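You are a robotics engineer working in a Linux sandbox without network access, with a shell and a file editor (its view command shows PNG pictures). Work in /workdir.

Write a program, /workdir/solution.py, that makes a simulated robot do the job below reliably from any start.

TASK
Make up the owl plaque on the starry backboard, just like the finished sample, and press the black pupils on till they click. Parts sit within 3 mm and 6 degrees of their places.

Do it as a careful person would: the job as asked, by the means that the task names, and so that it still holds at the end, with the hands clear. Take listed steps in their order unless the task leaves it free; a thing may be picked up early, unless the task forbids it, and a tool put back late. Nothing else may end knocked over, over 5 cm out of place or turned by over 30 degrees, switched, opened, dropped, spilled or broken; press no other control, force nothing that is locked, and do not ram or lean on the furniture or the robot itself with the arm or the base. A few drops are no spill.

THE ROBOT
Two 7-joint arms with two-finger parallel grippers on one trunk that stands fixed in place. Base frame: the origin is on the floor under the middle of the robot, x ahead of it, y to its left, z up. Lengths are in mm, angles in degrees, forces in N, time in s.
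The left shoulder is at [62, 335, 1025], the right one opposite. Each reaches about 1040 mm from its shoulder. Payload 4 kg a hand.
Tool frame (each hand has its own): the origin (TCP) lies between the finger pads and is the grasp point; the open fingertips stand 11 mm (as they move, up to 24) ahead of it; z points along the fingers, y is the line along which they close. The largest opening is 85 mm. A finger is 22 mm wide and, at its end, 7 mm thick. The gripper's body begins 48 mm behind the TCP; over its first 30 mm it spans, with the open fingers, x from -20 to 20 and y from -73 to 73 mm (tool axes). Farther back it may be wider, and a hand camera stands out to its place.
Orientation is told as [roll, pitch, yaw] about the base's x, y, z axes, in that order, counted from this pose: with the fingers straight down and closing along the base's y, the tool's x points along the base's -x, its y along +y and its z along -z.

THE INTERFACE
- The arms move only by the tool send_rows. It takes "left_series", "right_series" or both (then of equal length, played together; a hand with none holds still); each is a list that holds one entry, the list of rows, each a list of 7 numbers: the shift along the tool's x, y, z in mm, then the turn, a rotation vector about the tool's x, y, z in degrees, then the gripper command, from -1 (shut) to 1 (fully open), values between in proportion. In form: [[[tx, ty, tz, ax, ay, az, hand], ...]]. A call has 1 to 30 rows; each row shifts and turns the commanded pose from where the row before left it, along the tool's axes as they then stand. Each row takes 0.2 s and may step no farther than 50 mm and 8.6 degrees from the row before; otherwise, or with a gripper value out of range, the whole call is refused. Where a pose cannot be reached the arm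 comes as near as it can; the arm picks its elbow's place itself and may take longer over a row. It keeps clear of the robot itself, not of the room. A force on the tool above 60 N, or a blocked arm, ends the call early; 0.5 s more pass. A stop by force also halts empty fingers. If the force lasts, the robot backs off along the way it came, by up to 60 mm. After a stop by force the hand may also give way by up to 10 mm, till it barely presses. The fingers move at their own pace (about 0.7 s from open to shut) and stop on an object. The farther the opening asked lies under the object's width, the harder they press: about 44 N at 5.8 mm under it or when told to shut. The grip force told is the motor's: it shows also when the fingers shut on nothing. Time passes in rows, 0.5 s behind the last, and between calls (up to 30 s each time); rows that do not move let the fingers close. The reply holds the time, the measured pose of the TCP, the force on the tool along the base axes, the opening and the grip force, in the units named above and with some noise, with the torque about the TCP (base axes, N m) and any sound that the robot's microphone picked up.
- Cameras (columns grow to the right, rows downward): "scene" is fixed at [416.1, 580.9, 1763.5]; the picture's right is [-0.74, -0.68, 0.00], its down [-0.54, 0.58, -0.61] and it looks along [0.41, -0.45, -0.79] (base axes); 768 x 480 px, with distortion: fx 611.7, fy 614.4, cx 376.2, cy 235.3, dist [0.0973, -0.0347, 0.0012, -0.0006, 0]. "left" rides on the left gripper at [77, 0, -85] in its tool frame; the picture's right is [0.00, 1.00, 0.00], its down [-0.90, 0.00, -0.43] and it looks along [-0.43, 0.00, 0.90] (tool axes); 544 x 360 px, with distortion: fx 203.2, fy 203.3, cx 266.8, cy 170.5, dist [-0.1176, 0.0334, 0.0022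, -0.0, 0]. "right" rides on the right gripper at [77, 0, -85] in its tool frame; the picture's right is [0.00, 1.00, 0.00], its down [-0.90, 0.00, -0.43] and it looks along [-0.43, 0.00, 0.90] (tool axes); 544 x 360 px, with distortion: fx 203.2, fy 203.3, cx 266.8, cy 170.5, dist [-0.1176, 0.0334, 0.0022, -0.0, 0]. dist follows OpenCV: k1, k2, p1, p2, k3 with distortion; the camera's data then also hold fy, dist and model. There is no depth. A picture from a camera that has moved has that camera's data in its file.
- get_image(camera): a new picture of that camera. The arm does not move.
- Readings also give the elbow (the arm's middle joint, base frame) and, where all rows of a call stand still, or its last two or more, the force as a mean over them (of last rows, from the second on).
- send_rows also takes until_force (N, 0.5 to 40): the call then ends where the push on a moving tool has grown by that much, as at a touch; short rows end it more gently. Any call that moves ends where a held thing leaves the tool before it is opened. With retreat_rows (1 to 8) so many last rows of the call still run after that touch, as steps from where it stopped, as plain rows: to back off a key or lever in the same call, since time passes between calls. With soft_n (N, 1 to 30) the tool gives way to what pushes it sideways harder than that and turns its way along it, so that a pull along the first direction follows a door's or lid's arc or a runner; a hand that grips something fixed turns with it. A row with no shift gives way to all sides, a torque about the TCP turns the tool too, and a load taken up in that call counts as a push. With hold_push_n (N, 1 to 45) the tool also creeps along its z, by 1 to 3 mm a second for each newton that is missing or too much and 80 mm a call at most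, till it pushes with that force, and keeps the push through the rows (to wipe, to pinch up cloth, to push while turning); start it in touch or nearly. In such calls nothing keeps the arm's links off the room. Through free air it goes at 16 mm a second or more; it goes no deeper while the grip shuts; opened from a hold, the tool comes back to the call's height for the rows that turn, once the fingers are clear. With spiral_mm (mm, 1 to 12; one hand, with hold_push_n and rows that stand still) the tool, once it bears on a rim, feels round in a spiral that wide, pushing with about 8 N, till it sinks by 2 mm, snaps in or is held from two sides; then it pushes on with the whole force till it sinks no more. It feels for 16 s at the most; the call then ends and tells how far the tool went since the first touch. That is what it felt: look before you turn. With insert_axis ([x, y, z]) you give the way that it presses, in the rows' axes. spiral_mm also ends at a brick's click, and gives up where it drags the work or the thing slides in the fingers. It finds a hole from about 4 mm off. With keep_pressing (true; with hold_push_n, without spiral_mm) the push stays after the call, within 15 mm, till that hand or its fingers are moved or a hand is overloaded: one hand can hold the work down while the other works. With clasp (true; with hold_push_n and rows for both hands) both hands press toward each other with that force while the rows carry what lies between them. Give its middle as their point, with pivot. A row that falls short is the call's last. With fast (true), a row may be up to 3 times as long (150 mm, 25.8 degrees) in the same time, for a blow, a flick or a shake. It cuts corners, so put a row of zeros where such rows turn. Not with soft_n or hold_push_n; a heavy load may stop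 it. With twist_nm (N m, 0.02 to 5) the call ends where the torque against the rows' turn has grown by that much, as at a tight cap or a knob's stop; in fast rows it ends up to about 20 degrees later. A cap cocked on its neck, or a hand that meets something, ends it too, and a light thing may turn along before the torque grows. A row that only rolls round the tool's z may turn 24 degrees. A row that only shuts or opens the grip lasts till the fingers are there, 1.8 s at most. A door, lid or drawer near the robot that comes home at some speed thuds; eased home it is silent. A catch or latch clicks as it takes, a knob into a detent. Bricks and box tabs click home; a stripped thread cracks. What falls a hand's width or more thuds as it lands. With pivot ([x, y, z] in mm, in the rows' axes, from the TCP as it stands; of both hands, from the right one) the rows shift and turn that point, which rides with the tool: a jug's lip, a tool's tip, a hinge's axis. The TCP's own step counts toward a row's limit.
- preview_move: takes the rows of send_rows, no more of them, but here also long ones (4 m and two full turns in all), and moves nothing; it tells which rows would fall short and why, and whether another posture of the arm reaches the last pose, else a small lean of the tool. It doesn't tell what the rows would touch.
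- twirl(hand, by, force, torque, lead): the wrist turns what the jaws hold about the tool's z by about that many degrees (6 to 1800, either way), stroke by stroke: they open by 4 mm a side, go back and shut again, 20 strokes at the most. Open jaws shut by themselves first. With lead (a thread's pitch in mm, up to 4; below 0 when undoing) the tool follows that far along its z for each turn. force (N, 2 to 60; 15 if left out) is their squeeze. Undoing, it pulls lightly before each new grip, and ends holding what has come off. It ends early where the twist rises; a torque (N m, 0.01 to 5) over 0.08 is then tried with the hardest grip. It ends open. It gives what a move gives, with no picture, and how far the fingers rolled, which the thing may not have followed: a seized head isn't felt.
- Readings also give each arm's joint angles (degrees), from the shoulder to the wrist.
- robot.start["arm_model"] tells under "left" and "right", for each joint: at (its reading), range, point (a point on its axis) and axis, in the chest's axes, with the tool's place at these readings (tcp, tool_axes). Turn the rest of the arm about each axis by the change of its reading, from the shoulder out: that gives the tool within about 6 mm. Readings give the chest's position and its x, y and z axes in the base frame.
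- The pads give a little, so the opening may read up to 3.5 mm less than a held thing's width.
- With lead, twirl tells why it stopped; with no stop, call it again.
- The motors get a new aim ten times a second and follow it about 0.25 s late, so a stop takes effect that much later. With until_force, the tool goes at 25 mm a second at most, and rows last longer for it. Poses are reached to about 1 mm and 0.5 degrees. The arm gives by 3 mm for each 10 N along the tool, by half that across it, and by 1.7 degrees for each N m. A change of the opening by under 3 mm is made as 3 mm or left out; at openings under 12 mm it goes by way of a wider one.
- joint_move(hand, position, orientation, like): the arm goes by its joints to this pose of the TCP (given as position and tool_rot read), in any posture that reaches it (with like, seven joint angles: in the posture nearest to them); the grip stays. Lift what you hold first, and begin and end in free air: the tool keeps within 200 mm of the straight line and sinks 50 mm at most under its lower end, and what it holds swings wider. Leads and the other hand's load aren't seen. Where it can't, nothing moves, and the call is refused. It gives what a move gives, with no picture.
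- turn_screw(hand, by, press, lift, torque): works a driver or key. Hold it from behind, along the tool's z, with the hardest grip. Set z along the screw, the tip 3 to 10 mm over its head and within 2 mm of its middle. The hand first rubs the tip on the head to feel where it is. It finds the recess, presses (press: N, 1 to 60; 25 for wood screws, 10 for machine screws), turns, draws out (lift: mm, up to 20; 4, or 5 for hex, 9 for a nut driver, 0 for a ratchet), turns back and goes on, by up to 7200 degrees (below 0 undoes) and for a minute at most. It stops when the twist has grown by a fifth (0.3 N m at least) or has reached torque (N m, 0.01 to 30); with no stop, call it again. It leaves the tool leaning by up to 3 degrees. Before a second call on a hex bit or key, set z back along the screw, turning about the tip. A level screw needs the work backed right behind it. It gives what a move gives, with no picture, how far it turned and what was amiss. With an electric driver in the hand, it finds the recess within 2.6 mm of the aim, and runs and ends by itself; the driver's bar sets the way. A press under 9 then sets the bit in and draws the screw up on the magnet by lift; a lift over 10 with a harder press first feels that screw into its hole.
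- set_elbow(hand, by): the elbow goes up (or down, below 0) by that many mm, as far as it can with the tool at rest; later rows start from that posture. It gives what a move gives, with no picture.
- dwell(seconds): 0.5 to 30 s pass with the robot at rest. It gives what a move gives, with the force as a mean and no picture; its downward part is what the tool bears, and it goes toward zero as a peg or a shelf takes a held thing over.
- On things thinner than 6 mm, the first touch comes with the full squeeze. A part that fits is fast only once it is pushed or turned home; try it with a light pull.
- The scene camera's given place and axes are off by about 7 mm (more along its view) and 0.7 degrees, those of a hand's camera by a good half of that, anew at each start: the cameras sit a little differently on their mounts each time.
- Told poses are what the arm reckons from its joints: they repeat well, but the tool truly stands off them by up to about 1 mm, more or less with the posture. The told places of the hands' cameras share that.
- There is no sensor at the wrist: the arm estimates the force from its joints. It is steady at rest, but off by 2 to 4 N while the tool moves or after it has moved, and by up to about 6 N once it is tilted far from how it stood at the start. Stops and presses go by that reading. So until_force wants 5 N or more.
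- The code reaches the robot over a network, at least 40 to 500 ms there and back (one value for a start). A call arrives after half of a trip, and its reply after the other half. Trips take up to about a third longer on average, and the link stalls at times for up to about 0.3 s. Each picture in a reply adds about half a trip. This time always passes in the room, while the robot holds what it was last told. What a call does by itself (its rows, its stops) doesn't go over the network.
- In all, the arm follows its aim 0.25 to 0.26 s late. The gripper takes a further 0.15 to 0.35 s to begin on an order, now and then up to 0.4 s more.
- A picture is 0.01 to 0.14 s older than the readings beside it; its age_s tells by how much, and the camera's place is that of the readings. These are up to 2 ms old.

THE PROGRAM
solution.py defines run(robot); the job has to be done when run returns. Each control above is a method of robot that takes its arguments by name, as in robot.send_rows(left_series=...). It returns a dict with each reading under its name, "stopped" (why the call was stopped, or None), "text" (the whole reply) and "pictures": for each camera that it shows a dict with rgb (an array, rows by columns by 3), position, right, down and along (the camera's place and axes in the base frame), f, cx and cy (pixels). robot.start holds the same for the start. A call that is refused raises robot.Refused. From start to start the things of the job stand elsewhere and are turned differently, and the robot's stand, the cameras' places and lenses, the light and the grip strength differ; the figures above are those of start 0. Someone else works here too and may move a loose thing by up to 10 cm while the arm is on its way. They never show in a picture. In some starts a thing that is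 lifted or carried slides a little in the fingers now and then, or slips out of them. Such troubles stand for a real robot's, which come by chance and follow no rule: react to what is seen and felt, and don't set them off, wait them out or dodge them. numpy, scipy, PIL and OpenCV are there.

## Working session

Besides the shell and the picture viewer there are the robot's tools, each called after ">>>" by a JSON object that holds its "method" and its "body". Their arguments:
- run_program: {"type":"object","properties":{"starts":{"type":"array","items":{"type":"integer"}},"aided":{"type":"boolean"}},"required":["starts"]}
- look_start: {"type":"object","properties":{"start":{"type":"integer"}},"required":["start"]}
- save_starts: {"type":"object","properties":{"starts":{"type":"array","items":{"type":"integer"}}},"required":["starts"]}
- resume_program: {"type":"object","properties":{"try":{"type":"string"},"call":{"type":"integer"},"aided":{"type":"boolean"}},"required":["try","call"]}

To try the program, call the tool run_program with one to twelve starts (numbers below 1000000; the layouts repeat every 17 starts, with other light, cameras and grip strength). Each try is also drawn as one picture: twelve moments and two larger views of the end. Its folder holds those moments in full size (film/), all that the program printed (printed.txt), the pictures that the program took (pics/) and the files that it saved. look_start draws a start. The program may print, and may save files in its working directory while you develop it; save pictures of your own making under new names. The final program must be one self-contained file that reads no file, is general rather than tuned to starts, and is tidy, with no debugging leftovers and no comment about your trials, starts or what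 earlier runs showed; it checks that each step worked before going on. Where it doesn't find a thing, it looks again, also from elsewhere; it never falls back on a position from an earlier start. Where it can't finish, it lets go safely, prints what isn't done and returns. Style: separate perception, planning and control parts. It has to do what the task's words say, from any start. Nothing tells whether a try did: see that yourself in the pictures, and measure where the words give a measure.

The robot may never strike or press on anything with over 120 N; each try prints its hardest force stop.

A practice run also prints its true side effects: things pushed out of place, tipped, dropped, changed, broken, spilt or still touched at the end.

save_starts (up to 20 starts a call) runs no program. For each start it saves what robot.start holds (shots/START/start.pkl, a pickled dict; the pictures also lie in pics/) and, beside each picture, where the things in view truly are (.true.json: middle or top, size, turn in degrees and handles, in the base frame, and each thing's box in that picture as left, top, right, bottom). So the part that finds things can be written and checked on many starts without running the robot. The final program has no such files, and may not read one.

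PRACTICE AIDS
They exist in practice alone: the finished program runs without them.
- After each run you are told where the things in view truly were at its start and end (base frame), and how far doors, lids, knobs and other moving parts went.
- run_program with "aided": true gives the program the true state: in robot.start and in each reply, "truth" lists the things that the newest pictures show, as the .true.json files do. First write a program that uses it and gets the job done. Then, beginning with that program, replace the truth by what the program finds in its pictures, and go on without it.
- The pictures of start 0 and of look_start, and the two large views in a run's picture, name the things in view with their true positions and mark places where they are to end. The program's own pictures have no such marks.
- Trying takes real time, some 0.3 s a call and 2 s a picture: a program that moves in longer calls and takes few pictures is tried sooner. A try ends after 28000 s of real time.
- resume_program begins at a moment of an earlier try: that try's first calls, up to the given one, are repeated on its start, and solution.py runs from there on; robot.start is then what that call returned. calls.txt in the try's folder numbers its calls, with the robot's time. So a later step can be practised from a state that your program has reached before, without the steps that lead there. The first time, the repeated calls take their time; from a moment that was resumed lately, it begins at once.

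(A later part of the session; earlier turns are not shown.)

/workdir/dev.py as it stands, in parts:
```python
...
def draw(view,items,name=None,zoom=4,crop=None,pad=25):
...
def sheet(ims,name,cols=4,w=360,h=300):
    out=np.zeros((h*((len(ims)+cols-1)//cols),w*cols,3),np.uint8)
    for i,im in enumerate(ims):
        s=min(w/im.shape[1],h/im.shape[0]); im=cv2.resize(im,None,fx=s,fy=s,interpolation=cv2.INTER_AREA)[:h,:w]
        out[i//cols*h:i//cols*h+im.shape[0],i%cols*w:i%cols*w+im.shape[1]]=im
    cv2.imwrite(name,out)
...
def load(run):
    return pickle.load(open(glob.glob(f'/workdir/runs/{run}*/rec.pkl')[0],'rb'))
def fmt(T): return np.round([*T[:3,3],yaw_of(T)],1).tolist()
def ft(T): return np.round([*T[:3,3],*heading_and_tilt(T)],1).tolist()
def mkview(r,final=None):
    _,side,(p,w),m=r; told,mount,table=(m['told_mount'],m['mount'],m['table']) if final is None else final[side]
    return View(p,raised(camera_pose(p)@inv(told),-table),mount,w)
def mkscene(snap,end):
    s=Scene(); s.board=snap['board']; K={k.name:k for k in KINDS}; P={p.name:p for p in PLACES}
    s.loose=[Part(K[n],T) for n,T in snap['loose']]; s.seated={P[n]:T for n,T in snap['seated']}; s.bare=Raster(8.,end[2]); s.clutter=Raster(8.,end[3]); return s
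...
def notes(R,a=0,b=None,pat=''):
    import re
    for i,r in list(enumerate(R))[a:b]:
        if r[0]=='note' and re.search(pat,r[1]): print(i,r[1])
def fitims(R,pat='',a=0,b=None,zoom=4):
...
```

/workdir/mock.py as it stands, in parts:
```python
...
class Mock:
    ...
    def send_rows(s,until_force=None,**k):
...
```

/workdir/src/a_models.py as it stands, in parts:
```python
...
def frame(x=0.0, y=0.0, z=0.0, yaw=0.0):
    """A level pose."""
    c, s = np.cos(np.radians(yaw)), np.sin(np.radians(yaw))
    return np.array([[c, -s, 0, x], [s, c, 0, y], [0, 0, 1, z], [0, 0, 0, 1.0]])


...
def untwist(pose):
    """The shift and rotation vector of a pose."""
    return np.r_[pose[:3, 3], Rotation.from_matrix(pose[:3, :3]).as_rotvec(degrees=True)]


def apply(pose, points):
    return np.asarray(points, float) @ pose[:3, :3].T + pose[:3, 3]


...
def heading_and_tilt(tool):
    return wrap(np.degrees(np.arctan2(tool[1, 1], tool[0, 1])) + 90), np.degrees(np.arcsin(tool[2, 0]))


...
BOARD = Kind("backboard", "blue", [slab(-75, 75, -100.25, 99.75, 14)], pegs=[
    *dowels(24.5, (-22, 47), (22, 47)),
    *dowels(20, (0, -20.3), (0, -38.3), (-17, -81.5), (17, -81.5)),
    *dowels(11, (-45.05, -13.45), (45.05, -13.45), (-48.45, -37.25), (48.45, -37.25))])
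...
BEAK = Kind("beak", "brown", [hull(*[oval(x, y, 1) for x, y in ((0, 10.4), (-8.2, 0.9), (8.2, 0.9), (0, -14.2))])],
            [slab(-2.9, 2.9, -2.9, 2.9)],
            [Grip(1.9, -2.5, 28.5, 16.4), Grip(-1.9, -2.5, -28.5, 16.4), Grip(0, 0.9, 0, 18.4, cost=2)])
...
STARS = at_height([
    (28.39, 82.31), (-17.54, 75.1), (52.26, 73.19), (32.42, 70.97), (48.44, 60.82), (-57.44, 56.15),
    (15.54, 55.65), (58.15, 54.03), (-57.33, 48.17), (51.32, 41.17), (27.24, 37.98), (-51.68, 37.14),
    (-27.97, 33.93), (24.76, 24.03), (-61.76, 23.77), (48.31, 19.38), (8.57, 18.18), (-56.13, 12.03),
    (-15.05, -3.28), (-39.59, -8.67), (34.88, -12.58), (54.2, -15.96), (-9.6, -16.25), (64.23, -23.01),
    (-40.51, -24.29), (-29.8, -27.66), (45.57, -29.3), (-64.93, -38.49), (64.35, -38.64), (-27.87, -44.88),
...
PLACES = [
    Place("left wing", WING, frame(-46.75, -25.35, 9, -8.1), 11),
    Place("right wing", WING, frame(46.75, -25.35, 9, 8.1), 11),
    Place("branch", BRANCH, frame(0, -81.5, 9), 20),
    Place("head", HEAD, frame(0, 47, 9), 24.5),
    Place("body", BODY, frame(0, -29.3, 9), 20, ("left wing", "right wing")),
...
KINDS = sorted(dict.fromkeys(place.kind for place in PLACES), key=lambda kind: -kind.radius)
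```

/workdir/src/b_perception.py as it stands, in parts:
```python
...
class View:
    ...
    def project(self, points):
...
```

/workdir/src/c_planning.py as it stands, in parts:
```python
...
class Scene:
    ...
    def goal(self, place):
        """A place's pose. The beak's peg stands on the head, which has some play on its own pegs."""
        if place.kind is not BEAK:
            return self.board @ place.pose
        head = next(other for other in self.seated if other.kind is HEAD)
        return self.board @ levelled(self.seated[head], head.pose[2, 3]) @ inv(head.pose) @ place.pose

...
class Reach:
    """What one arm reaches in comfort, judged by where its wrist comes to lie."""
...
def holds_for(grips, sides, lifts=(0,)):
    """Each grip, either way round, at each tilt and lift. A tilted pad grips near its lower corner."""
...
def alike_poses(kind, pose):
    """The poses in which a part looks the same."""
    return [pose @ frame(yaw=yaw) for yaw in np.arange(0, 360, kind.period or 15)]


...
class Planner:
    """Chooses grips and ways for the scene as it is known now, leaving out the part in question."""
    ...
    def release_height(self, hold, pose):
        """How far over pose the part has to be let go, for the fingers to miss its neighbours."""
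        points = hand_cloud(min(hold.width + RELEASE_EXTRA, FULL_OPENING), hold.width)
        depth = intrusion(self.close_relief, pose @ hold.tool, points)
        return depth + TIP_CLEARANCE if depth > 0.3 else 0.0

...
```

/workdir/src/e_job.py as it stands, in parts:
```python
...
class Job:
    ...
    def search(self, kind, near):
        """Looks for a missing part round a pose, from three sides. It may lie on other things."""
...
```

```bash
cd /workdir && cat > t7.py <<'P'
from dev import *
import sys
def last_scene(R,i):
    while R[i][0]!='shot': i-=1
    return mkscene(R[i][3]['scene'],R[-1])
def reaches(R): return {h:Reach(np.array([62.,335*s,1025-R[-1][4][h][2]])) for h,s in(('left',1),('right',-1))}
if __name__=='__main__':
  for run,names in (('012_start4',['left pupil']),('012_start9',['heart','left pupil']),('012_start14',['heart','right pupil'])):
    R=load(run+'/'); sc=mkscene(R[-1][1],R[-1]); print(run,{p.name:np.round(untwist(inv(p.pose)@T)[:5],1).tolist() for p,T in sc.seated.items()})
    for n in names:
        pl=[p for p in PLACES if p.name==n][0]; part=[p for p in sc.loose if p.kind is pl.kind][0]; P=Planner(sc,reaches(R),part)
        hs=list(holds_for(pl.kind.grips[:3] if pl.kind.period else pl.kind.grips[:1],['right']))
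        print(n,'rel',[round(min(P.release_height(h,g) for g in alike_poses(pl.kind,sc.goal(pl))),1) for h in hs][:21])
P
sed -i 's#runs/{run}\*/rec.pkl#runs/{run.rstrip("/")}{"" if run.endswith("/") else "*"}/rec.pkl#' dev.py; python3 t7.py
```

```text
012_start4 {'left wing': [-0.4, 0.2, 0.0, -1.3, -0.7], 'right wing': [-0.0, 0.1, 1.0, -0.2, 0.0], 'branch': [0.1, 0.4, 1.9, -0.7, -0.3], 'head': [-0.4, 0.2, 2.5, -0.1, 0.9], 'body': [0.1, -0.1, 0.7, -2.8, -6.7], 'feet': [0.0, 0.5, -0.4, -0.1, 0.2], 'heart': [-0.2, 0.3, 0.5, -0.9, 0.2], 'beak': [0.1, 0.5, -0.4, -0.8, 1.1], 'left eye disc': [0.2, -0.0, 1.2, 1.6, -1.7], 'right eye disc': [0.1, 0.2, 1.1, 0.0, 2.6], 'right pupil': [0.0, -0.2, 0.3, -1.6, -0.6]}
left pupil rel [np.float64(1.9), np.float64(1.8), np.float64(1.8), np.float64(1.8), np.float64(1.8), np.float64(1.8), np.float64(1.8), np.float64(1.9), np.float64(1.8), np.float64(1.8), np.float64(1.8), np.float64(1.8), np.float64(1.8), np.float64(1.8)]
012_start9 {'left wing': [-0.2, 0.2, 0.0, -0.9, -0.5], 'right wing': [0.2, 0.7, 1.1, -1.0, 0.3], 'branch': [0.4, 0.1, 0.7, -0.1, -0.3], 'head': [-0.7, 0.1, 1.4, 0.0, -0.8], 'body': [-0.0, -0.4, 2.0, -4.6, -10.4], 'feet': [-0.3, 0.1, 1.0, 0.3, -1.0], 'beak': [-0.4, -0.2, -1.8, 1.8, 2.1], 'left eye disc': [-0.1, -0.3, 2.1, -0.3, -0.7], 'right eye disc': [-0.6, 0.6, 2.3, 1.4, 0.1]}
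heart rel [np.float64(6.6), np.float64(6.6), np.float64(6.6), np.float64(6.6), np.float64(6.6), np.float64(6.6), np.float64(6.6), np.float64(6.6), np.float64(6.6), np.float64(6.6), np.float64(6.6), np.float64(6.6), np.float64(6.6), np.float64(6.6), np.float64(6.6), np.float64(6.6), np.float64(6.6), np.float64(6.6), np.float64(6.6), np.float64(6.6), np.float64(6.6)]
left pupil rel [np.float64(2.3), np.float64(2.2), np.float64(2.2), np.float64(2.2), np.float64(2.2), np.float64(2.2), np.float64(2.2), np.float64(2.3), np.float64(2.2), np.float64(2.2), np.float64(2.2), np.float64(2.2), np.float64(2.2), np.float64(2.2)]
012_start14 {'left wing': [-0.3, 0.1, 0.1, -0.6, -0.5], 'right wing': [0.2, 0.3, -0.1, -0.8, 0.4], 'branch': [0.2, -0.0, -0.3, -0.2, -0.2], 'head': [0.6, -0.3, 0.2, 0.1, 0.3], 'body': [-0.4, -0.4, 2.4, -3.4, -7.2], 'feet': [0.1, 0.4, -0.1, -0.4, -1.0], 'beak': [0.5, -0.3, -2.7, 0.5, 0.3], 'left eye disc': [0.1, 0.2, -0.2, -0.4, 0.2], 'right eye disc': [-0.1, 0.2, 2.1, -0.2, -0.0], 'left pupil': [-0.0, -0.2, 0.7, 0.4, 0.5]}
heart rel [np.float64(5.6), np.float64(5.5), np.float64(5.5), np.float64(5.5), np.float64(5.5), np.float64(5.6), np.float64(5.6), np.float64(5.6), np.float64(5.6), np.float64(5.6), np.float64(5.6), np.float64(5.6), np.float64(5.5), np.float64(5.5), np.float64(5.6), np.float64(5.5), np.float64(5.5), np.float64(5.6), np.float64(5.6), np.float64(5.6), np.float64(5.6)]
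right pupil rel [np.float64(2.2), np.float64(2.2), np.float64(2.2), np.float64(2.2), np.float64(2.2), np.float64(2.2), np.float64(2.2), np.float64(2.2), np.float64(2.2), np.float64(2.2), np.float64(2.2), np.float64(2.2), np.float64(2.2), np.float64(2.2)]
```

```bash
cd /workdir && cat >> dev.py <<'P'
def truths(R,pat,a=0,b=None):
    last=None
    for i,r in list(enumerate(R))[a:b]:
        t=r[5].get('truth') if r[0]=='move' else r[3]['truth'] if r[0]=='shot' else None
        s=[(*map(int,x['centre']),int(x['yaw']),x['tilt']) for x in t or [] if any(p in x['name'] for p in pat.split('|'))]
        if r[0]=='move':
            h=r[1]; p=r[5]; print(i,h[0],p['t'],ft(r[3]),'F',p[h+'_wrist_force'],'w',p[h+'_grip_width'],r[4].get('until_force',''),'STOP' if p['stopped'] else '',p.get('heard') or '',s if s!=last else ''); last=s
        elif r[0]=='note' and 'track_board' not in r[1]: print(i,r[1])
def find(R,pat):
    import re
    return [i for i,r in enumerate(R) if r[0]=='note' and re.search(pat,r[1])]
P
python3 -c "
from dev import *
R=load('012_start9/')
a=find(R,'INSERT body')[0]; b=find(R,'PUSHED body')[0]
truths(R,'body',a-3,b+1)
ims=[]
for s in (9,4,14,1): ims+=fitims(load('012_start%d/'%s),'verify body')
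sheet(ims,'v/a.png',6,220,280)
"
```

```text
252 l 346.9 [687.0, -69.9, 53.1, 2.3, 16.4] F [-1.0, 0.3, 0.3] w 58.0 6 STOP  [(687, -69, 793, -88, 0)]
253 l 348.7 [687.4, -70.4, 53.0, 2.2, 16.8] F [-3.9, 1.9, 11.3] w 58.0 12   [(687, -70, 793, -88, 0)]
254 l 349.9 [687.1, -69.5, 52.7, 2.3, 16.4] F [0.4, -0.2, 0.2] w 58.0    [(686, -69, 793, -88, 0)]
255 INSERT body left 19.8
256 l 351.1 [686.8, -70.2, 59.3, 2.3, 16.4] F [-0.4, 0.0, -0.3] w 58.0    [(686, -70, 800, -88, 0)]
257 l 353.1 [686.8, -69.6, 58.3, 2.3, 16.4] F [-0.4, 0.0, -0.2] w 58.0    [(686, -69, 799, -88, 0)]
260   fit check_grip body 0.99 d=[0.07, -0.03, -0.12, 0.05, -0.14, -0.06]
262   fit check_grip body 1.00 d=[0.26, -0.05, -0.35, 0.11, 0.05, -0.1]
265 l 354.9 [685.7, -69.7, 55.7, 2.3, 16.4] F [-1.1, -0.2, -0.6] w 58.0    [(685, -69, 796, -88, 0)]
266 l 356.1 [687.1, -69.5, 54.5, 2.3, 16.4] F [-0.9, 0.0, -1.0] w 58.0    [(686, -69, 795, -88, 0)]
267 l 357.3 [686.8, -70.2, 55.9, 2.3, 16.9] F [-0.5, 0.4, -1.7] w 58.0    [(686, -70, 796, -88, 0)]
268 l 358.5 [686.2, -70.0, 55.7, 2.3, 16.4] F [-0.2, -0.3, -0.7] w 58.0    [(685, -69, 796, -88, 0)]
269 l 360.7 [686.3, -69.6, 43.0, 2.3, 16.4] F [0.2, -0.5, 0.4] w 58.0 6   [(685, -69, 784, -88, 0)]
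270 INSERT body left 10.2
271 l 362.1 [686.3, -69.5, 42.9, 2.3, 16.4] F [0.2, -0.5, 0.6] w 65.6    [(685, -69, 773, -88, 0)]
272 l 363.7 [686.4, -69.5, 62.8, 2.3, 16.4] F [-0.7, 0.2, 0.0] w 65.6    
273 l 365.5 [685.9, -69.9, 97.7, 2.3, 16.4] F [-0.7, 0.9, -0.7] w 85.2    
278   fit verify body 0.70 d=[-0.19, -0.07, 0.48, -1.84, 0.57, -0.46]
279 SEATED body [0.2, 0.1, 0.5, -0.9, -2.9, 179.5]
280 l 371.3 [378.3, 478.7, 291.7, 0.2, 0.3] F [-0.3, -0.7, -1.1] w 85.2    
281 r 375.9 [686.1, -69.7, 99.3, 2.5, 0.0] F [0.9, 1.2, 0.4] w 85.2    
286   fit verify body 0.66 d=[0.09, 0.24, 1.58, -2.91, 1.61, 0.23]
287 SEATED body [0.1, -0.2, 2.0, -3.4, -7.4, 179.6]
288 r 378.4 [686.2, -69.7, 98.9, 2.5, 0.0] F [1.2, 0.8, 0.5] w 20.0    
289 r 380.2 [685.2, -68.7, 65.3, 2.0, 0.3] F [0.5, 0.6, 0.7] w 20.0    
290 r 384.3 [685.4, -68.1, 42.6, 2.0, 0.3] F [-0.1, 1.5, 1.4] w 20.0 6 STOP  
291 r 386.1 [684.9, -68.3, 65.1, 2.0, 0.4] F [1.7, 1.8, -0.6] w 20.0    
292 r 387.4 [685.0, -68.3, 64.8, 2.0, 0.3] F [1.6, 1.7, -0.6] w 27.2    
293 r 389.0 [684.9, -68.2, 85.0, 2.0, 0.4] F [1.5, 0.7, 0.1] w 27.2    
294 r 390.8 [685.0, -68.4, 120.3, 2.0, 0.4] F [0.8, 0.5, -1.2] w 85.2    
299   fit verify body 0.70 d=[0.12, 0.21, 0.01, -1.89, 0.76, -0.61]
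300 SEATED body [-0.0, -0.4, 2.0, -4.6, -10.4, 178.8]
301 PUSHED body
```

View /workdir/v/a.png

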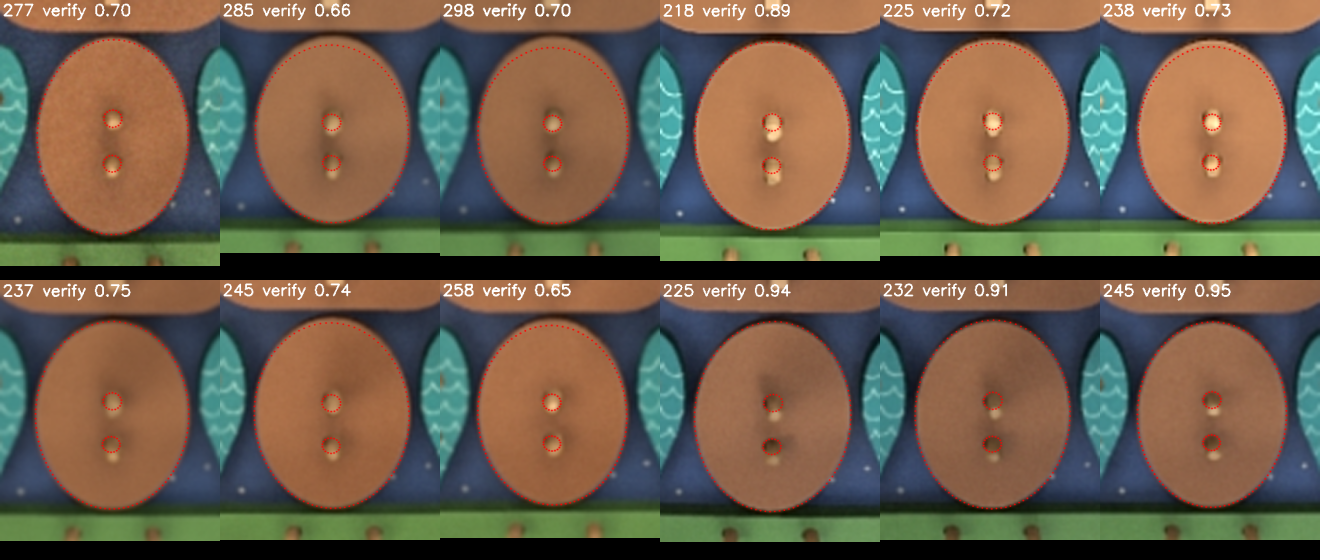

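```bash
cd /workdir && cat > t8.py <<'P'
from dev import *
import sys,re
for d in sorted(glob.glob(f'runs/{sys.argv[1]}_*'),key=lambda s:int(s.split('start')[1])):
    R=load(d[5:]+'/'); out=[]
    for i,r in enumerate(R):
        if r[0]!='note': continue
        m=re.match(r'INSERT (.*) left (.*)',r[1])
        if m and float(m[2])>(12 if m[1]=='body' else 1.25): out.append(f'{i} {m[1]} {m[2]}')
        if 'check_grip' in r[1] and 'check_grip' in str(R[i-2][1]):
            a,b=R[i-3],R[i-1]
            if b[5]>a[5]+.15 or a[5]<.6: out.append(f'{i} SLID {a[2]} {a[5]:.2f} '+r[1].split(a[2])[1])
        if re.match('LOCATE',r[1]): out.append(f'{i} '+r[1].split('), (')[0][7:])
        if re.match('SETBACK',r[1]) and 'no way' not in r[1]: out.append(f'{i} !'+r[1].split(': ',1)[1][4:])
    print(d[9:],'|',' | '.join(out))
P
python3 t8.py 012
```

```text
start1 | 272 feet 2.3 | 361 beak 2.5 | 440 SLID eye disc 0.48  0.50 d=[0.86, 0.0, -0.76, 0.07, 1.53, 0.12] | 445 right eye disc 3.1 | 487 !left pupil cannot be seated as it is held
start2 | 271 feet 1.9 | 323 heart 3.7 | 378 beak 3.6 | 509 left pupil 1.3
start3 | 169 !head slipped out of the fingers | 181 head near [521.7, -51.8, 0.0, 86.4]: [([538.6, -81.5, 28.2, 65.1], 24, 0.96 | 196 !head slipped out of the fingers | 210 head near [551.4, -146.7, 0.0, 36.9]: [([555.4, -115.0, 13.8, 43.6], 17, 0.99 | 267 !grip on the body is 0 mm wide | 274 !body is not where it was seen | 283 body near [568.5, 85.2, 0.0, 4.4]: [([604.1, 179.2, -0.5, -4.8], 1, 0.97 | 398 heart 10.6 | 412 heart 10.2 | 425 heart 10.2 | 427 !heart does not go on its pegs | 456 heart 8.7 | 472 heart 10.0 | 487 heart 10.4 | 489 !heart does not go on its pegs | 491 !heart slipped out of the fingers | 501 heart near [584.9, 176.4, 0.0, 120.4]: [([585.7, 117.8, -1.3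, 112.8], 3, 0.98 | 523 heart 3.6 | 578 beak 3.3 | 665 right eye disc 1.9
start4 | 264 feet 2.0 | 317 heart 4.2 | 374 beak 4.3 | 430 left eye disc 2.3 | 484 right eye disc 2.5
start5 | 115 right wing 11.1 | 326 heart 2.2 | 384 beak 1.6 | 471 right eye disc 2.7 | 527 left pupil 5.9
start7 | 153 branch 1.6 | 197 !head slipped out of the fingers | 209 head near [576.9, -37.2, 0.0, -127.7]: [([581.1, -74.8, -0.5, -136.9], 1, 0.96 | 220 !head slipped out of the fingers | 232 head near [578.4, -56.2, 0.0, -132.0]: [([579.6, -74.3, -0.6, -137.7], 1, 0.97 | 369 !heart slipped out of the fingers | 381 heart near [489.6, 93.4, 0.0, -96.5]: [([488.3, 92.6, 18.7, -96.7], 3, 0.96 | 427 beak 1.5 | 505 SLID eye disc 0.58  0.64 d=[-1.59, 0.15, 1.59, 0.53, -0.26, 0.01] | 561 !grip on the pupil is 0 mm wide | 568 !pupil is not where it was seen | 575 pupil near [549.8, -257.0, 0.0, 0.2]: [([544.6, -196.4, 1.1, 2.9], 10, 0.61
start9 | 136 right wing 9.7 | 255 body 19.8 | 305 !feet is not where it was seen | 312 feet near [614.7, -465.4, 0.0, 117.5]: [([639.6, -390.7, -0.5, 156.0], 6, 0.99 | 372 beak 1.5 | 459 right eye disc 1.7
start10 | 75 SLID wing 0.49  0.96 d=[-1.73, -0.05, -1.71, -0.05, 2.01, 0.75] | 84 left wing 1.9 | 286 feet 2.7 | 332 !heart cannot be seated as it is held | 363 heart 10.7 | 379 heart 11.1 | 392 heart 5.1 | 547 left pupil 6.5 | 560 left pupil 6.2 | 573 left pupil 6.5 | 575 !left pupil does not go on its pegs | 592 !left pupil cannot be seated as it is held
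start11 | 212 body 19.9 | 227 body 20.3 | 318 SLID heart 0.12  0.97 d=[4.28, 0.09, 0.21, -0.01, -0.99, -0.1] | 324 heart 4.4 | 379 beak 4.0 | 542 right pupil 1.3 | 551 !right pupil is not seen on its pegs | 561 pupil near [641.9, -109.7, 27.0, -31.8]: [] | 570 pupil near [594.3, -85.5, 0.1, -92.3]: [([454.6, -2.6, 19.1, 6.0], 43, 0.53)] | 576 !pupil is not where it was seen | 585 pupil near [454.6, -2.6, 19.1, 6.0]: [([533.0, -114.2, 12.5, -5.8], 7, 0.42 | 594 pupil near [593.5, -86.7, 0.1, -92.2]: []
start12 | 189 head 1.4 | 301 feet 3.0 | 355 heart 2.3 | 407 beak 1.4 | 462 left eye disc 2.2 | 520 right eye disc 2.1 | 561 !left pupil cannot be seated as it is held | 592 left pupil 1.9 | 636 !right pupil cannot be seated as it is held | 653 !right pupil cannot be seated as it is held
start14 | 102 pupil near [598.5, 43.6, 0.0, 0.1]: [([669.1, 84.4, 0.2, -2.3], 7, 0.98
start15 | 298 heart 2.3 | 352 beak 2.7 | 370 eye disc near [633.7, -135.6, 0.0, 0.1]: [([585.2, -221.5, -1.7, 0.1], 1, 1.0
```

```bash
cd /workdir && python3 -c "
from dev import *
R=load('012_start3/')
truths(R,'heart|board',378,428)
notes(R,378,490,'track_board')
" | cut -c1-210
```

```text
378 l 439.1 [580.5, 342.1, 24.1, 15.9, 0.1] F [-1.0, 0.5, 2.3] w 40.8    [(575, -50, 777, 92, 0), (583, 348, 765, 137, 1)]
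381   fit see_grip heart 0.80 d=[0.57, 0.12, -0.28, 0.05, -0.04, -3.98]
382 l 444.3 [598.4, -52.9, 59.2, -30.2, 0.2] F [-1.2, 0.4, -0.9] w 40.8    [(575, -50, 777, 92, 0), (605, -51, 800, 91, 1)]
385   fit check_grip heart 0.89 d=[-0.05, -0.01, 0.02, 0.14, 0.04, 0.08]
387   fit check_grip heart 0.90 d=[-0.34, -0.06, 0.35, 0.34, -0.27, 0.13]
390 l 445.4 [599.7, -52.8, 55.2, -30.1, 0.2] F [-1.1, 1.2, 0.0] w 40.8    [(575, -50, 777, 92, 0), (606, -50, 796, 91, 1)]
391 l 446.4 [599.6, -52.8, 56.2, -30.1, 0.2] F [-0.6, -0.1, -0.2] w 40.8    [(575, -50, 777, 92, 0), (606, -50, 797, 91, 1)]
392 l 447.4 [600.3, -51.8, 55.4, -30.1, 0.2] F [0.1, -0.5, 0.1] w 40.8    [(575, -50, 777, 92, 0), (607, -49, 796, 91, 1)]
393 l 448.4 [599.0, -52.2, 55.3, -30.2, 0.2] F [0.8, 0.3, 0.4] w 40.8    [(575, -50, 777, 92, 0), (605, -50, 796, 91, 1)]
394 l 449.3 [599.9, -53.1, 55.7, -29.7, -0.2] F [-0.6, 0.1, -1.4] w 40.8    [(575, -50, 777, 92, 0), (606, -50, 797, 92, 2)]
395 l 451.1 [600.3, -53.1, 52.7, -29.7, -0.2] F [-0.4, 1.3, 0.5] w 40.8 6 STOP  [(575, -50, 777, 92, 0), (606, -50, 794, 92, 2)]
396 l 452.4 [600.5, -53.3, 52.6, -29.7, 0.1] F [-4.0, 3.1, 11.7] w 40.8 12   [(575, -50, 777, 92, 0), (607, -51, 794, 92, 2)]
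397 l 453.2 [600.0, -52.3, 52.8, -29.7, 0.0] F [0.0, 0.8, 1.7] w 40.8    [(575, -50, 777, 92, 0), (606, -50, 794, 92, 2)]
398 INSERT heart left 10.6
399 l 454.2 [599.9, -52.9, 59.4, -29.7, 0.0] F [-1.9, -0.3, 0.7] w 40.8    [(575, -50, 777, 92, 0), (606, -50, 801, 92, 2)]
400 l 455.9 [599.7, -52.6, 58.1, -30.2, 0.4] F [-1.7, -0.4, 0.8] w 40.8    [(575, -50, 777, 92, 0), (606, -50, 799, 91, 2)]
403   fit check_grip heart 0.92 d=[0.0, -0.05, 0.01, 0.15, -0.02, 0.0]
405   fit check_grip heart 0.91 d=[-0.26, -0.09, 0.31, 0.35, -0.43, -0.02]
408 l 457.1 [600.1, -52.7, 56.3, -29.7, 0.1] F [-0.8, 0.0, 0.6] w 40.8    [(575, -50, 777, 92, 0), (606, -50, 797, 92, 1)]
409 l 458.8 [600.2, -52.4, 52.7, -29.7, 0.1] F [-0.2, 0.5, 2.6] w 40.8 6 STOP  [(575, -50, 777, 92, 0), (606, -50, 794, 92, 1)]
410 l 460.2 [600.7, -52.8, 52.6, -29.7, 0.1] F [-2.6, 1.7, 12.7] w 40.8 12   [(575, -50, 777, 92, 0), (607, -50, 794, 92, 1)]
411 l 460.9 [600.2, -52.0, 52.7, -29.7, 0.1] F [0.5, -0.8, 2.9] w 40.8    [(575, -51, 777, 92, 0), (606, -50, 794, 92, 1)]
412 INSERT heart left 10.2
413 l 461.9 [600.2, -52.5, 59.6, -29.7, 0.1] F [0.4, 0.3, -0.5] w 40.8    [(575, -51, 777, 92, 0), (606, -50, 801, 92, 1)]
414 l 463.7 [599.0, -52.0, 58.3, -30.2, 0.1] F [1.2, -0.3, 0.5] w 40.8    [(575, -51, 777, 92, 0), (605, -50, 799, 91, 1)]
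417   fit check_grip heart 0.91 d=[-0.03, -0.01, 0.0, 0.13, -0.08, 0.03]
419   fit check_grip heart 0.92 d=[-0.25, -0.05, 0.24, 0.28, -0.3, 0.05]
422 l 465.0 [600.0, -52.7, 56.2, -29.7, 0.2] F [-0.2, -1.0, 0.2] w 40.8    [(575, -51, 777, 92, 0), (606, -50, 797, 92, 1)]
423 l 466.6 [600.4, -52.8, 52.6, -29.7, 0.2] F [-0.4, 1.4, 2.3] w 40.8 6 STOP  [(575, -51, 777, 92, 0), (607, -50, 794, 92, 1)]
424 l 468.5 [600.7, -53.2, 52.6, -29.7, 0.2] F [-0.3, 0.7, 2.4] w 40.8 12 STOP  [(575, -51, 777, 92, 0), (607, -51, 794, 92, 1)]
425 INSERT heart left 10.2
426 l 469.5 [600.8, -53.0, 58.6, -29.7, 0.2] F [1.4, -0.2, 0.0] w 40.8    [(575, -51, 777, 92, 0), (607, -51, 800, 92, 1)]
427 SETBACK in seat: the heart does not go on its pegs
389   fit track_board backboard 0.92 d=[-0.11, -1.17, 0.13, -0.01, -0.02, 0.2]
407   fit track_board backboard 0.93 d=[-0.09, -0.09, 0.25, 0.03, -0.0, 0.01]
421   fit track_board backboard 0.92 d=[-0.15, 0.16, -0.05, 0.01, 0.01, -0.01]
451   fit track_board backboard 0.91 d=[-0.05, -0.13, 0.06, -0.03, -0.02, -0.02]
465   fit track_board backboard 0.91 d=[-0.04, -0.96, -0.11, 0.05, -0.0, 0.01]
481   fit track_board backboard 0.92 d=[-0.06, -0.04, -0.08, -0.0, -0.01, -0.01]
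```

```bash
cd /workdir && cat >> dev.py <<'P'
def lineups(R,a,b,zoom=4,half=60):
    K={k.name:k for k in KINDS}; out=[]
    for i,r in list(enumerate(R))[a:b]:
        if r[0]=='shot' and 'line_up' in r[3]['by']:
            v=mkview(r); f=[x for x in R[i:i+8] if x[0]=='fit']; k=K[f[0][2]]; s=f[1] if f[1][5]>f[0][5]+.15 else f[0]
            im=draw(v,[(k,s[4]),(BOARD,f[2][4])],zoom=2,crop=(100,20,440,300))
            for p in v.project(apply(f[2][4],STARS)):
                cv2.circle(im,tuple(np.int32(((p-(100,20)+.5)*2-.5)*16)),100,(0,255,0),1,cv2.LINE_AA,4)
            cv2.putText(im,'%d %.2f b%.2f'%(i,s[5],f[2][5]),(4,30),0,1,(255,255,255),2); out.append(im)
    return out
P
python3 -c "
from dev import *
R=load('012_start3/')
ims=lineups(R,378,400)+lineups(R,440,457)+lineups(load('012_start10/'),345,364)+lineups(load('012_start11/'),195,213)
sheet(ims,'v/a.png',2,680,560)"
```

```text
(no output)
```

View /workdir/v/a.png

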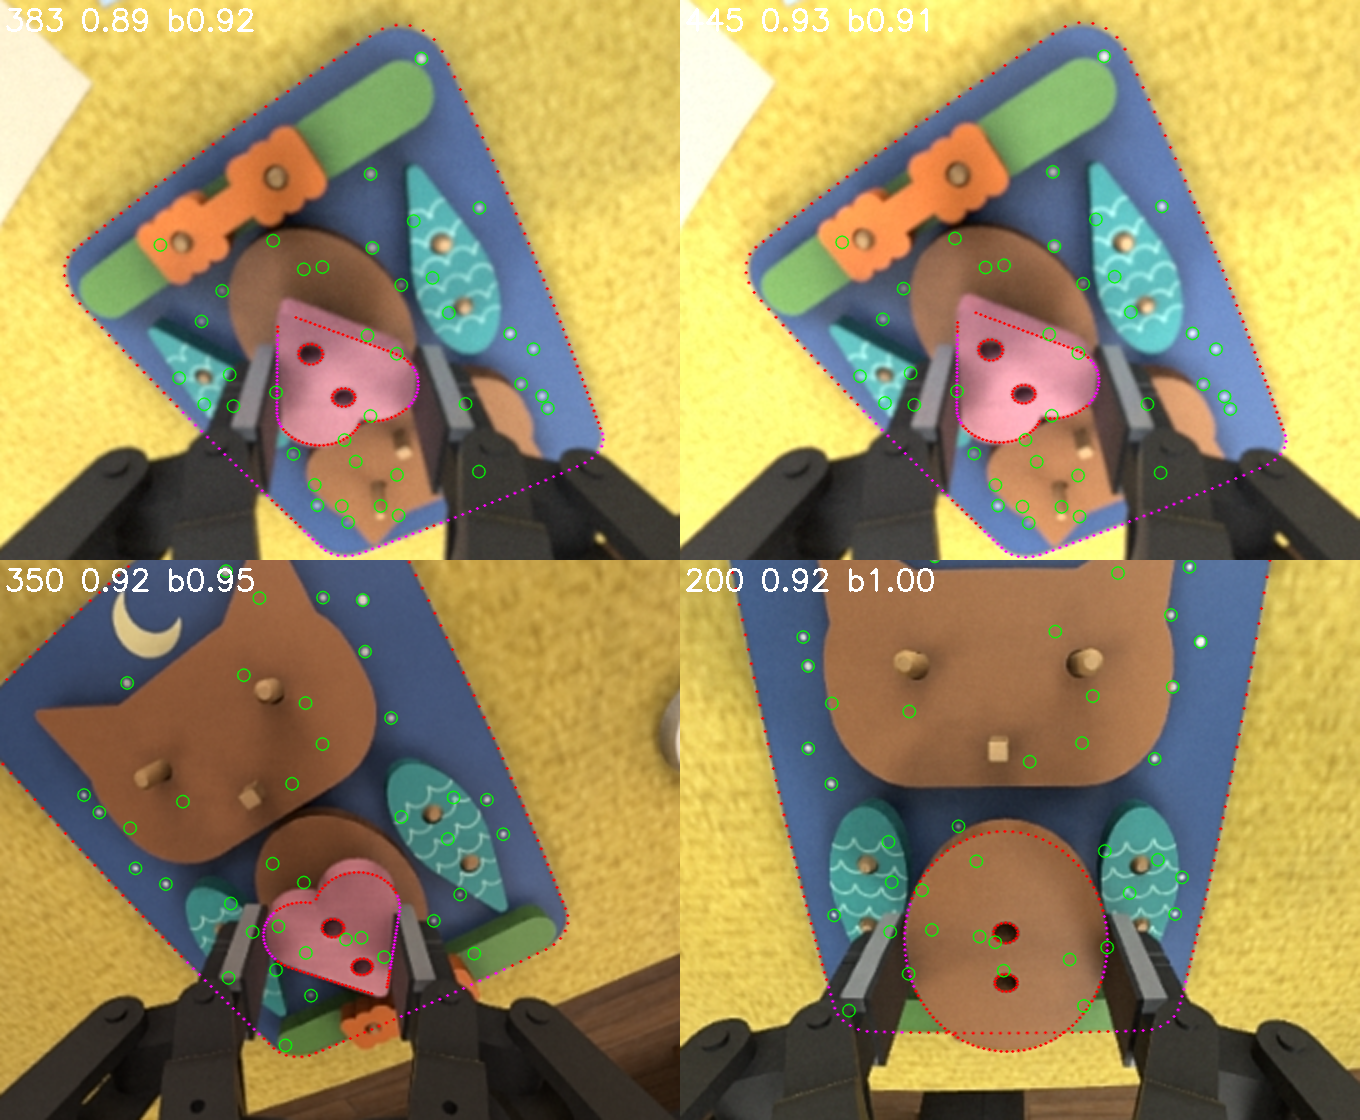

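```bash
cd /workdir && cat > t9.py <<'P'
from dev import *
import sys,re
P={p.name:p for p in PLACES}
rows=[]
for d in sorted(glob.glob(f'runs/{sys.argv[1]}_*'),key=lambda s:int(s.split('start')[1])):
    R=load(d[5:]+'/')
    for i in find(R,'^INSERT'):
        m=re.match(r'INSERT (.*) left (.*)',R[i][1]); pl=P[m[1]]
        j=i
        while not(R[j][0]=='shot' and 'line_up' in R[j][3]['by']): j-=1
        f=[x for x in R[j:j+8] if x[0]=='fit']; s=f[1] if f[1][5]>f[0][5]+.15 else f[0]; v=mkview(R[j]); held=inv(v.tool)@s[4]; B=f[2][4]
        mv=[x for x in R[j:i] if x[0]=='move']; k=[n for n,x in enumerate(mv) if x[4]][0]
        before=mv[k-1][3] if k else R[j][3]['pose']; G=B@pl.pose
        e0=(inv(G)@before@held)[:3,3]; e1=(inv(G)@mv[k][3]@held)[:3,3]; Rz=G[:3,:3]
        miss=float(m[2])>pl.peg_length-2.5; stuck=e1[2]>pl.peg_length-3
        rows.append((miss,stuck,norm(e0[:2]),norm(e1[:2])))
        if stuck and pl.kind is not BEAK: print(d[9:],i,m[1],mv[k][1][0],'MISS' if miss else 'ok  ','n',k,'pre',np.round(Rz@e0,1)[:2],'contact',np.round(Rz@e1,1)[:2],'h %.1f'%(e1[2]-pl.peg_length),'end',np.round(Rz@(inv(G)@mv[-1][3]@held)[:3,3],1)[:2],'z board %.1f'%B[2,3],ft(mv[k][3])[3:])
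rows=np.array(rows); print(len(rows),rows.mean(0),np.percentile(rows[:,2],[50,90,99]))
P
python3 t9.py 012
```

```text
start1 555 right pupil r ok   n 7 pre [ 0.3 -0.4] contact [0.  0.2] h -2.1 end [0.2 0.3] z board 0.3 [30.4, 16.3]
start2 471 right eye disc r ok   n 5 pre [ 0.3 -0.3] contact [0.2 0.3] h -1.5 end [ 0.5 -0.1] z board -0.2 [-44.2, -0.2]
start2 509 left pupil l ok   n 3 pre [ 0.1 -0.3] contact [ 0.3 -0.5] h -0.4 end [ 0.7 -0.1] z board -0.2 [-28.7, 0.3]
start3 82 left wing l ok   n 1 pre [-0.2 -0.3] contact [-1.1  0.1] h -2.8 end [ 0.4 -0.2] z board 0.4 [-8.2, 0.3]
start3 117 right wing l ok   n 5 pre [-0.4 -0.1] contact [-0.4 -0. ] h -1.5 end [ 0.4 -0.2] z board 0.2 [8.4, 0.8]
start3 308 body l ok   n 1 pre [-0.1 -0.1] contact [-0.6 -0.4] h -1.7 end [-0.4 -0.1] z board -0.2 [2.0, 0.8]
start3 398 heart l MISS n 5 pre [ 0.  -0.4] contact [ 0.4 -0.4] h -0.5 end [0.2 0.4] z board 0.1 [-29.7, -0.2]
start3 412 heart l MISS n 1 pre [ 0.2 -0.2] contact [0.3 0.1] h -0.8 end [0.2 0.5] z board 0.3 [-29.7, 0.1]
start3 425 heart l MISS n 1 pre [ 0.2 -0. ] contact [ 0.6 -0.1] h -0.8 end [ 0.9 -0.6] z board 0.3 [-29.7, 0.2]
start3 456 heart l MISS n 1 pre [-0.2  0.1] contact [-1.1  0.1] h -2.4 end [-0.2  0. ] z board 0.3 [-30.1, 0.0]
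start3 472 heart l MISS n 3 pre [0.2 0.2] contact [-0.   0.1] h -1.0 end [0.1 0.4] z board 0.2 [-30.1, 0.3]
start3 487 heart l MISS n 2 pre [0.2 0.3] contact [0.5 0.4] h -0.6 end [0.7 0.4] z board 0.1 [-30.4, 0.3]
start3 523 heart l ok   n 1 pre [0.2 0.1] contact [-0.6  0.3] h -2.3 end [-0.2  0.4] z board 0.4 [-29.5, 0.1]
start5 115 right wing l MISS n 1 pre [ 0.1 -0.2] contact [ 0.4 -0.3] h 0.2 end [ 0.6 -0.8] z board 0.1 [8.6, 0.7]
start5 134 right wing l ok   n 7 pre [-0.4  0.2] contact [-0.8  0.4] h -1.2 end [ 0.2 -0.1] z board 0.0 [8.6, 1.0]
start5 326 heart l ok   n 3 pre [0.4 0.1] contact [-0.5  0.8] h -1.3 end [0.2 0.2] z board 0.3 [-32.4, 0.7]
start5 471 right eye disc l ok   n 3 pre [-0.4 -0.1] contact [-0.8  0.6] h -2.5 end [-0.1 -0.1] z board 0.1 [-43.8, 0.3]
start5 527 left pupil l MISS n 5 pre [0.4 0.3] contact [0.6 0.4] h -0.1 end [ 1.1 -0. ] z board 0.1 [-44.0, 0.6]
start5 543 left pupil l ok   n 3 pre [-0.3  0.1] contact [-0.4  0.5] h -0.4 end [-0.1  0.7] z board 0.0 [-44.0, 0.3]
start9 136 right wing l MISS n 6 pre [ 0.1 -0.1] contact [ 0.5 -0.6] h -0.2 end [ 0.2 -0.4] z board 0.8 [10.3, 24.5]
start9 151 right wing l ok   n 3 pre [-0.2  0.3] contact [-1.   0.2] h -2.5 end [-1.   0.1] z board 0.4 [10.3, 25.3]
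start9 255 body l MISS n 1 pre [0.1 0.3] contact [0.3 0. ] h 0.2 end [0.4 0.4] z board 0.4 [2.3, 16.4]
start10 138 right wing r ok   n 2 pre [-0.1 -0.3] contact [-0.1 -0.7] h -2.1 end [ 0.7 -0.4] z board 0.1 [12.0, -1.0]
start10 234 body l ok   n 1 pre [-0.1 -0.1] contact [0.4 0.7] h -2.1 end [-0.4 -0.1] z board 0.3 [3.7, -0.6]
start10 363 heart l MISS n 3 pre [-0.3 -0.3] contact [ 0.3 -0.7] h 0.1 end [-0.6  0.5] z board 0.1 [-28.5, 0.4]
start10 379 heart l MISS n 3 pre [ 0.4 -0.1] contact [ 0.5 -0.2] h 0.1 end [ 0.2 -0.9] z board -0.0 [-28.2, 0.9]
start10 547 left pupil l MISS n 3 pre [-0.1 -0.1] contact [ 0.6 -0.2] h -0.1 end [ 1.  -0.1] z board 0.2 [-28.3, 7.5]
start10 560 left pupil l MISS n 1 pre [-0.3  0. ] contact [ 0.2 -0.1] h -0.2 end [ 0.7 -0.5] z board 0.4 [-28.9, 8.2]
start10 573 left pupil l MISS n 1 pre [ 0.1 -0. ] contact [ 0.6 -0.1] h -0.0 end [ 0.5 -0.1] z board 0.2 [-28.5, 7.9]
start10 625 left pupil l ok   n 3 pre [0.1 0.3] contact [0.6 0.6] h -2.2 end [0.5 0.9] z board 0.4 [-28.6, 8.0]
start11 81 left wing l ok   n 1 pre [-0.2  0.1] contact [-0.4  0.8] h -1.8 end [-0.2  0.3] z board 0.3 [-9.5, 0.0]
start11 112 right wing l ok   n 1 pre [0.1 0.1] contact [-0.2  0.7] h -2.1 end [-0.2  0. ] z board 0.0 [6.2, 8.2]
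start11 212 body l MISS n 3 pre [-0.2 -0.1] contact [-0.2 -0.6] h 0.0 end [ 0.3 -0.7] z board 0.3 [-1.4, 0.1]
start11 227 body l MISS n 3 pre [-0.   0.1] contact [-0.  -0.3] h 0.3 end [ 0.4 -0.5] z board 0.2 [-1.9, 0.0]
start11 240 body l ok   n 1 pre [0.1 0. ] contact [-0.3  1.4] h -1.3 end [ 0.2 -0.3] z board 0.2 [-1.4, 0.0]
start11 542 right pupil l ok   n 2 pre [ 0.4 -0.1] contact [0.4 0. ] h -0.1 end [ 6.7 -5.5] z board 0.2 [-32.4, 8.1]
154 [0.11038961 0.24675325 0.35361585 0.53094167] [0.33386502 0.51792836 1.08981875]
```

```bash
cd /workdir && cat > t10.py <<'P'
from dev import *
import sys,re
K={k.name:k for k in KINDS}
def centre(k):
    p=np.vstack(k.pieces); return np.r_[(p.min(0)+p.max(0))/2, max([k.height]+[t for _,t in k.pegs])/2]
def true(t,name,near):
    c=[x for x in t if name in x['name'] and 'sample' not in x['name'] and 'bag' not in x['name']]
    if not c: return None
    c=min(c,key=lambda x:norm(np.array(x['centre'][:2])-near[:2])); return np.array(c['centre'],float)
rows=[]
for d in sorted(glob.glob(f'runs/{sys.argv[1]}_*'),key=lambda s:int(s.split('start')[1])):
    R=load(d[5:]+'/'); loc=[]
    for j,r in enumerate(R):
        if r[0]=='shot' and 'line_up' in r[3]['by']:
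            f=[x for x in R[j:j+8] if x[0]=='fit']
            if len(f)<3: continue
            s=f[1] if f[1][5]>f[0][5]+.15 else f[0]; B=f[2][4]; k=K[s[2]]; v=mkview(r); t=r[3]['truth']
            pc=apply(s[4],centre(k)); bc=apply(B,[0,-.25,16.75]); tp=true(t,k.name,pc); tb=true(t,'backboard',bc)
            if tp is None: continue
            H=frame(yaw=heading_and_tilt(v.tool)[0])[:3,:3].T
            e=(tp-pc)-(tb-bc); e[2]=tp[2]-760-pc[2]+B[2,3]
            rows.append((r[1]=='left',KINDS.index(k),*(H@e),*(tb-bc)[:2],heading_and_tilt(v.tool)[1])); loc.append(rows[-1])
    loc=np.array(loc); print(d[9:],*['%s n%d %s board %s'%('rl'[a],(loc[:,0]==a).sum(),np.round(loc[loc[:,0]==a][:,2:5].mean(0),1),np.round(loc[loc[:,0]==a][:,5:7].mean(0),1)) for a in(1,0) if (loc[:,0]==a).any()],sep='  |  ')
rows=np.array(rows)
for a in(1,0):
    x=rows[rows[:,0]==a]; print('rl'[a],len(x),np.round(x[:,2:5].mean(0),2),np.round(x[:,2:5].std(0),2))
    for i,k in enumerate(KINDS):
        y=x[x[:,1]==i]
        if len(y): print('   ',k.name,len(y),np.round(y[:,2:5].mean(0),2),np.round(y[:,2:5].std(0),2))
P
python3 t10.py 012
```

```text
start1  |  l n7 [0.2 0.4 0.2] board [ 0.5 -0.2]  |  r n5 [0.3 0.2 0.2] board [-0. -0.]
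start2  |  l n7 [ 0.1  0.4 -0. ] board [0.4 0.5]  |  r n5 [ 0.1 -0.1  0. ] board [0.4 0.2]
start3  |  l n13 [0.6 0.1 0.6] board [-0.9 -1.4]  |  r n5 [ 0.2  0.  -0.1] board [ 0.4 -0.4]
start4  |  l n4 [ 0.1  0.2 -0.1] board [-0.  -0.5]  |  r n7 [ 0.1 -0.4  0. ] board [-0.8  0.9]
start5  |  l n8 [-0.1 -0.1  0.1] board [-0.4  0.6]  |  r n6 [ 0.  -0.3  0. ] board [ 0.4 -0.7]
start7  |  l n6 [0.  0.  0.1] board [0.4 0.8]  |  r n5 [0.4 0.4 0.2] board [ 1.3 -1.1]
start9  |  l n5 [ 0.1 -0.   0.1] board [-1.1  1.3]  |  r n6 [ 0.1 -0.2  0. ] board [ 0.3 -0. ]
start10  |  l n11 [-0.2  0.4  0.3] board [0.2 0.3]  |  r n6 [0.4 0.1 0.2] board [ 0.5 -0.6]
start11  |  l n7 [ 0.1 -0.  -0.2] board [-1.1  0.5]  |  r n7 [ 0.4 -0.4  0.4] board [ 0.5 -0. ]
start12  |  l n11 [-0.1 -0.2  0.1] board [1.8 0. ]  |  r n1 [ 0.5  0.  -0.5] board [-0.7  0. ]
start14  |  l n5 [-0.1  0.   0.3] board [ 1.  -0.5]  |  r n5 [0.3 0.3 0.1] board [-0.1 -0.1]
start15  |  l n8 [0.2 0.2 0.4] board [-0.3  0.1]  |  r n4 [ 0.1 -0.   0.4] board [ 0.3 -1.1]
l 92 [0.1  0.11 0.21] [0.5  0.43 0.53]
    branch 12 [-0.11  0.41 -0.23] [0.39 0.32 0.34]
    head 2 [-0.9  -0.18 -0.42] [0.07 0.4  0.03]
    body 14 [ 0.25  0.01 -0.16] [0.35 0.25 0.18]
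    wing 18 [0.13 0.04 0.13] [0.45 0.36 0.4 ]
    feet 1 [-0.14  0.11 -0.02] [0. 0. 0.]
    heart 16 [ 0.26 -0.01  0.39] [0.58 0.4  0.63]
    eye disc 12 [0.05 0.2  0.43] [0.49 0.47 0.35]
    beak 2 [0.05 0.3  0.24] [0.06 0.65 0.44]
    pupil 15 [0.14 0.12 0.74] [0.54 0.55 0.38]
r 62 [ 0.23 -0.06  0.13] [0.5  0.51 0.45]
    head 10 [ 0.34  0.04 -0.29] [0.51 0.38 0.4 ]
    body 1 [ 0.04 -0.85 -0.24] [0. 0. 0.]
    wing 8 [ 0.11 -0.47  0.02] [0.41 0.44 0.23]
    feet 11 [ 0.43 -0.17  0.18] [0.49 0.69 0.4 ]
    heart 1 [ 0.51 -0.12  0.83] [0. 0. 0.]
    eye disc 12 [0.28 0.13 0.18] [0.49 0.3  0.56]
    beak 10 [0.04 0.12 0.23] [0.5  0.48 0.22]
    pupil 9 [ 0.14 -0.05  0.43] [0.52 0.45 0.31]
```

```bash
cd /workdir && grep -n " 453.2" runs/012_start3/calls.txt; cat > exp4.py <<'P'
import numpy as np
from scipy.spatial.transform import Rotation
def run(robot):
    S={'r':robot.start}
    def pos(): return np.array(S['r']['left_position'])
    def rot(): return Rotation.from_euler('xyz',S['r']['left_tool_rot'],degrees=True).as_matrix()*[-1,1,-1]
    def go(d,n=1,**k):
        S['r']=robot.send_rows(left_series=[[[*map(float,rot().T@np.array(d)/n),0,0,0,-1]]*n+([[0,0,0,0,0,0,-1]] if not k else [])],**k)
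    def tr(): return [(x['centre'][:2],x['yaw']) for x in S['r'].get('truth',[]) if 'backboard' in x['name']]
    top=pos()[2]; ref=pos()[:2].copy()
    def spiral(mm):
        t=S['r']['t']; S['r']=robot.send_rows(left_series=[[[0,0,0,0,0,0,-1]]*2],hold_push_n=10,spiral_mm=mm,insert_axis=[float(c) for c in -rot()[2]])
        r=S['r']; print('  spiral',mm,'%.1fs'%(r['t']-t),'xy',np.round(pos()[:2]-ref,1),'h %.1f'%(pos()[2]-top),r['left_wrist_force'],tr(),(r['stopped'] or '')[:150],r['text'].split('chest axes')[1].split('\n',1)[1:] )
    spiral(2)
    for k,(dx,dy) in enumerate([(0,0),(.8,0),(-.8,0),(0,.8),(0,-.8),(1.5,0),(-1.5,0),(0,1.5),(0,-1.5),(1.8,1.8),(-1.8,-1.8)]):
        if pos()[2]<top-6: ref=pos()[:2].copy()
        go([0,0,top+3-pos()[2]],4)
        for _ in range(5):
            e=np.r_[ref+[dx,dy],top+2.5]-pos()
            if np.linalg.norm(e[:2])<.3: break
            go(e)
        pre=pos()[:2]-ref; go([0,0,-22],11,until_force=6)
        print((dx,dy),'pre',np.round(pre,1),'at',np.round(pos()[:2]-ref,1),'h %.1f'%(pos()[2]-top),'w',S['r']['left_grip_width'])
        if S['r']['left_grip_width']<30: return
        if pos()[2]>top-6: spiral(2 if k%2 else 3)
P
cp exp4.py solution.py
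```

```text
248:248 453.2 s send_rows
```

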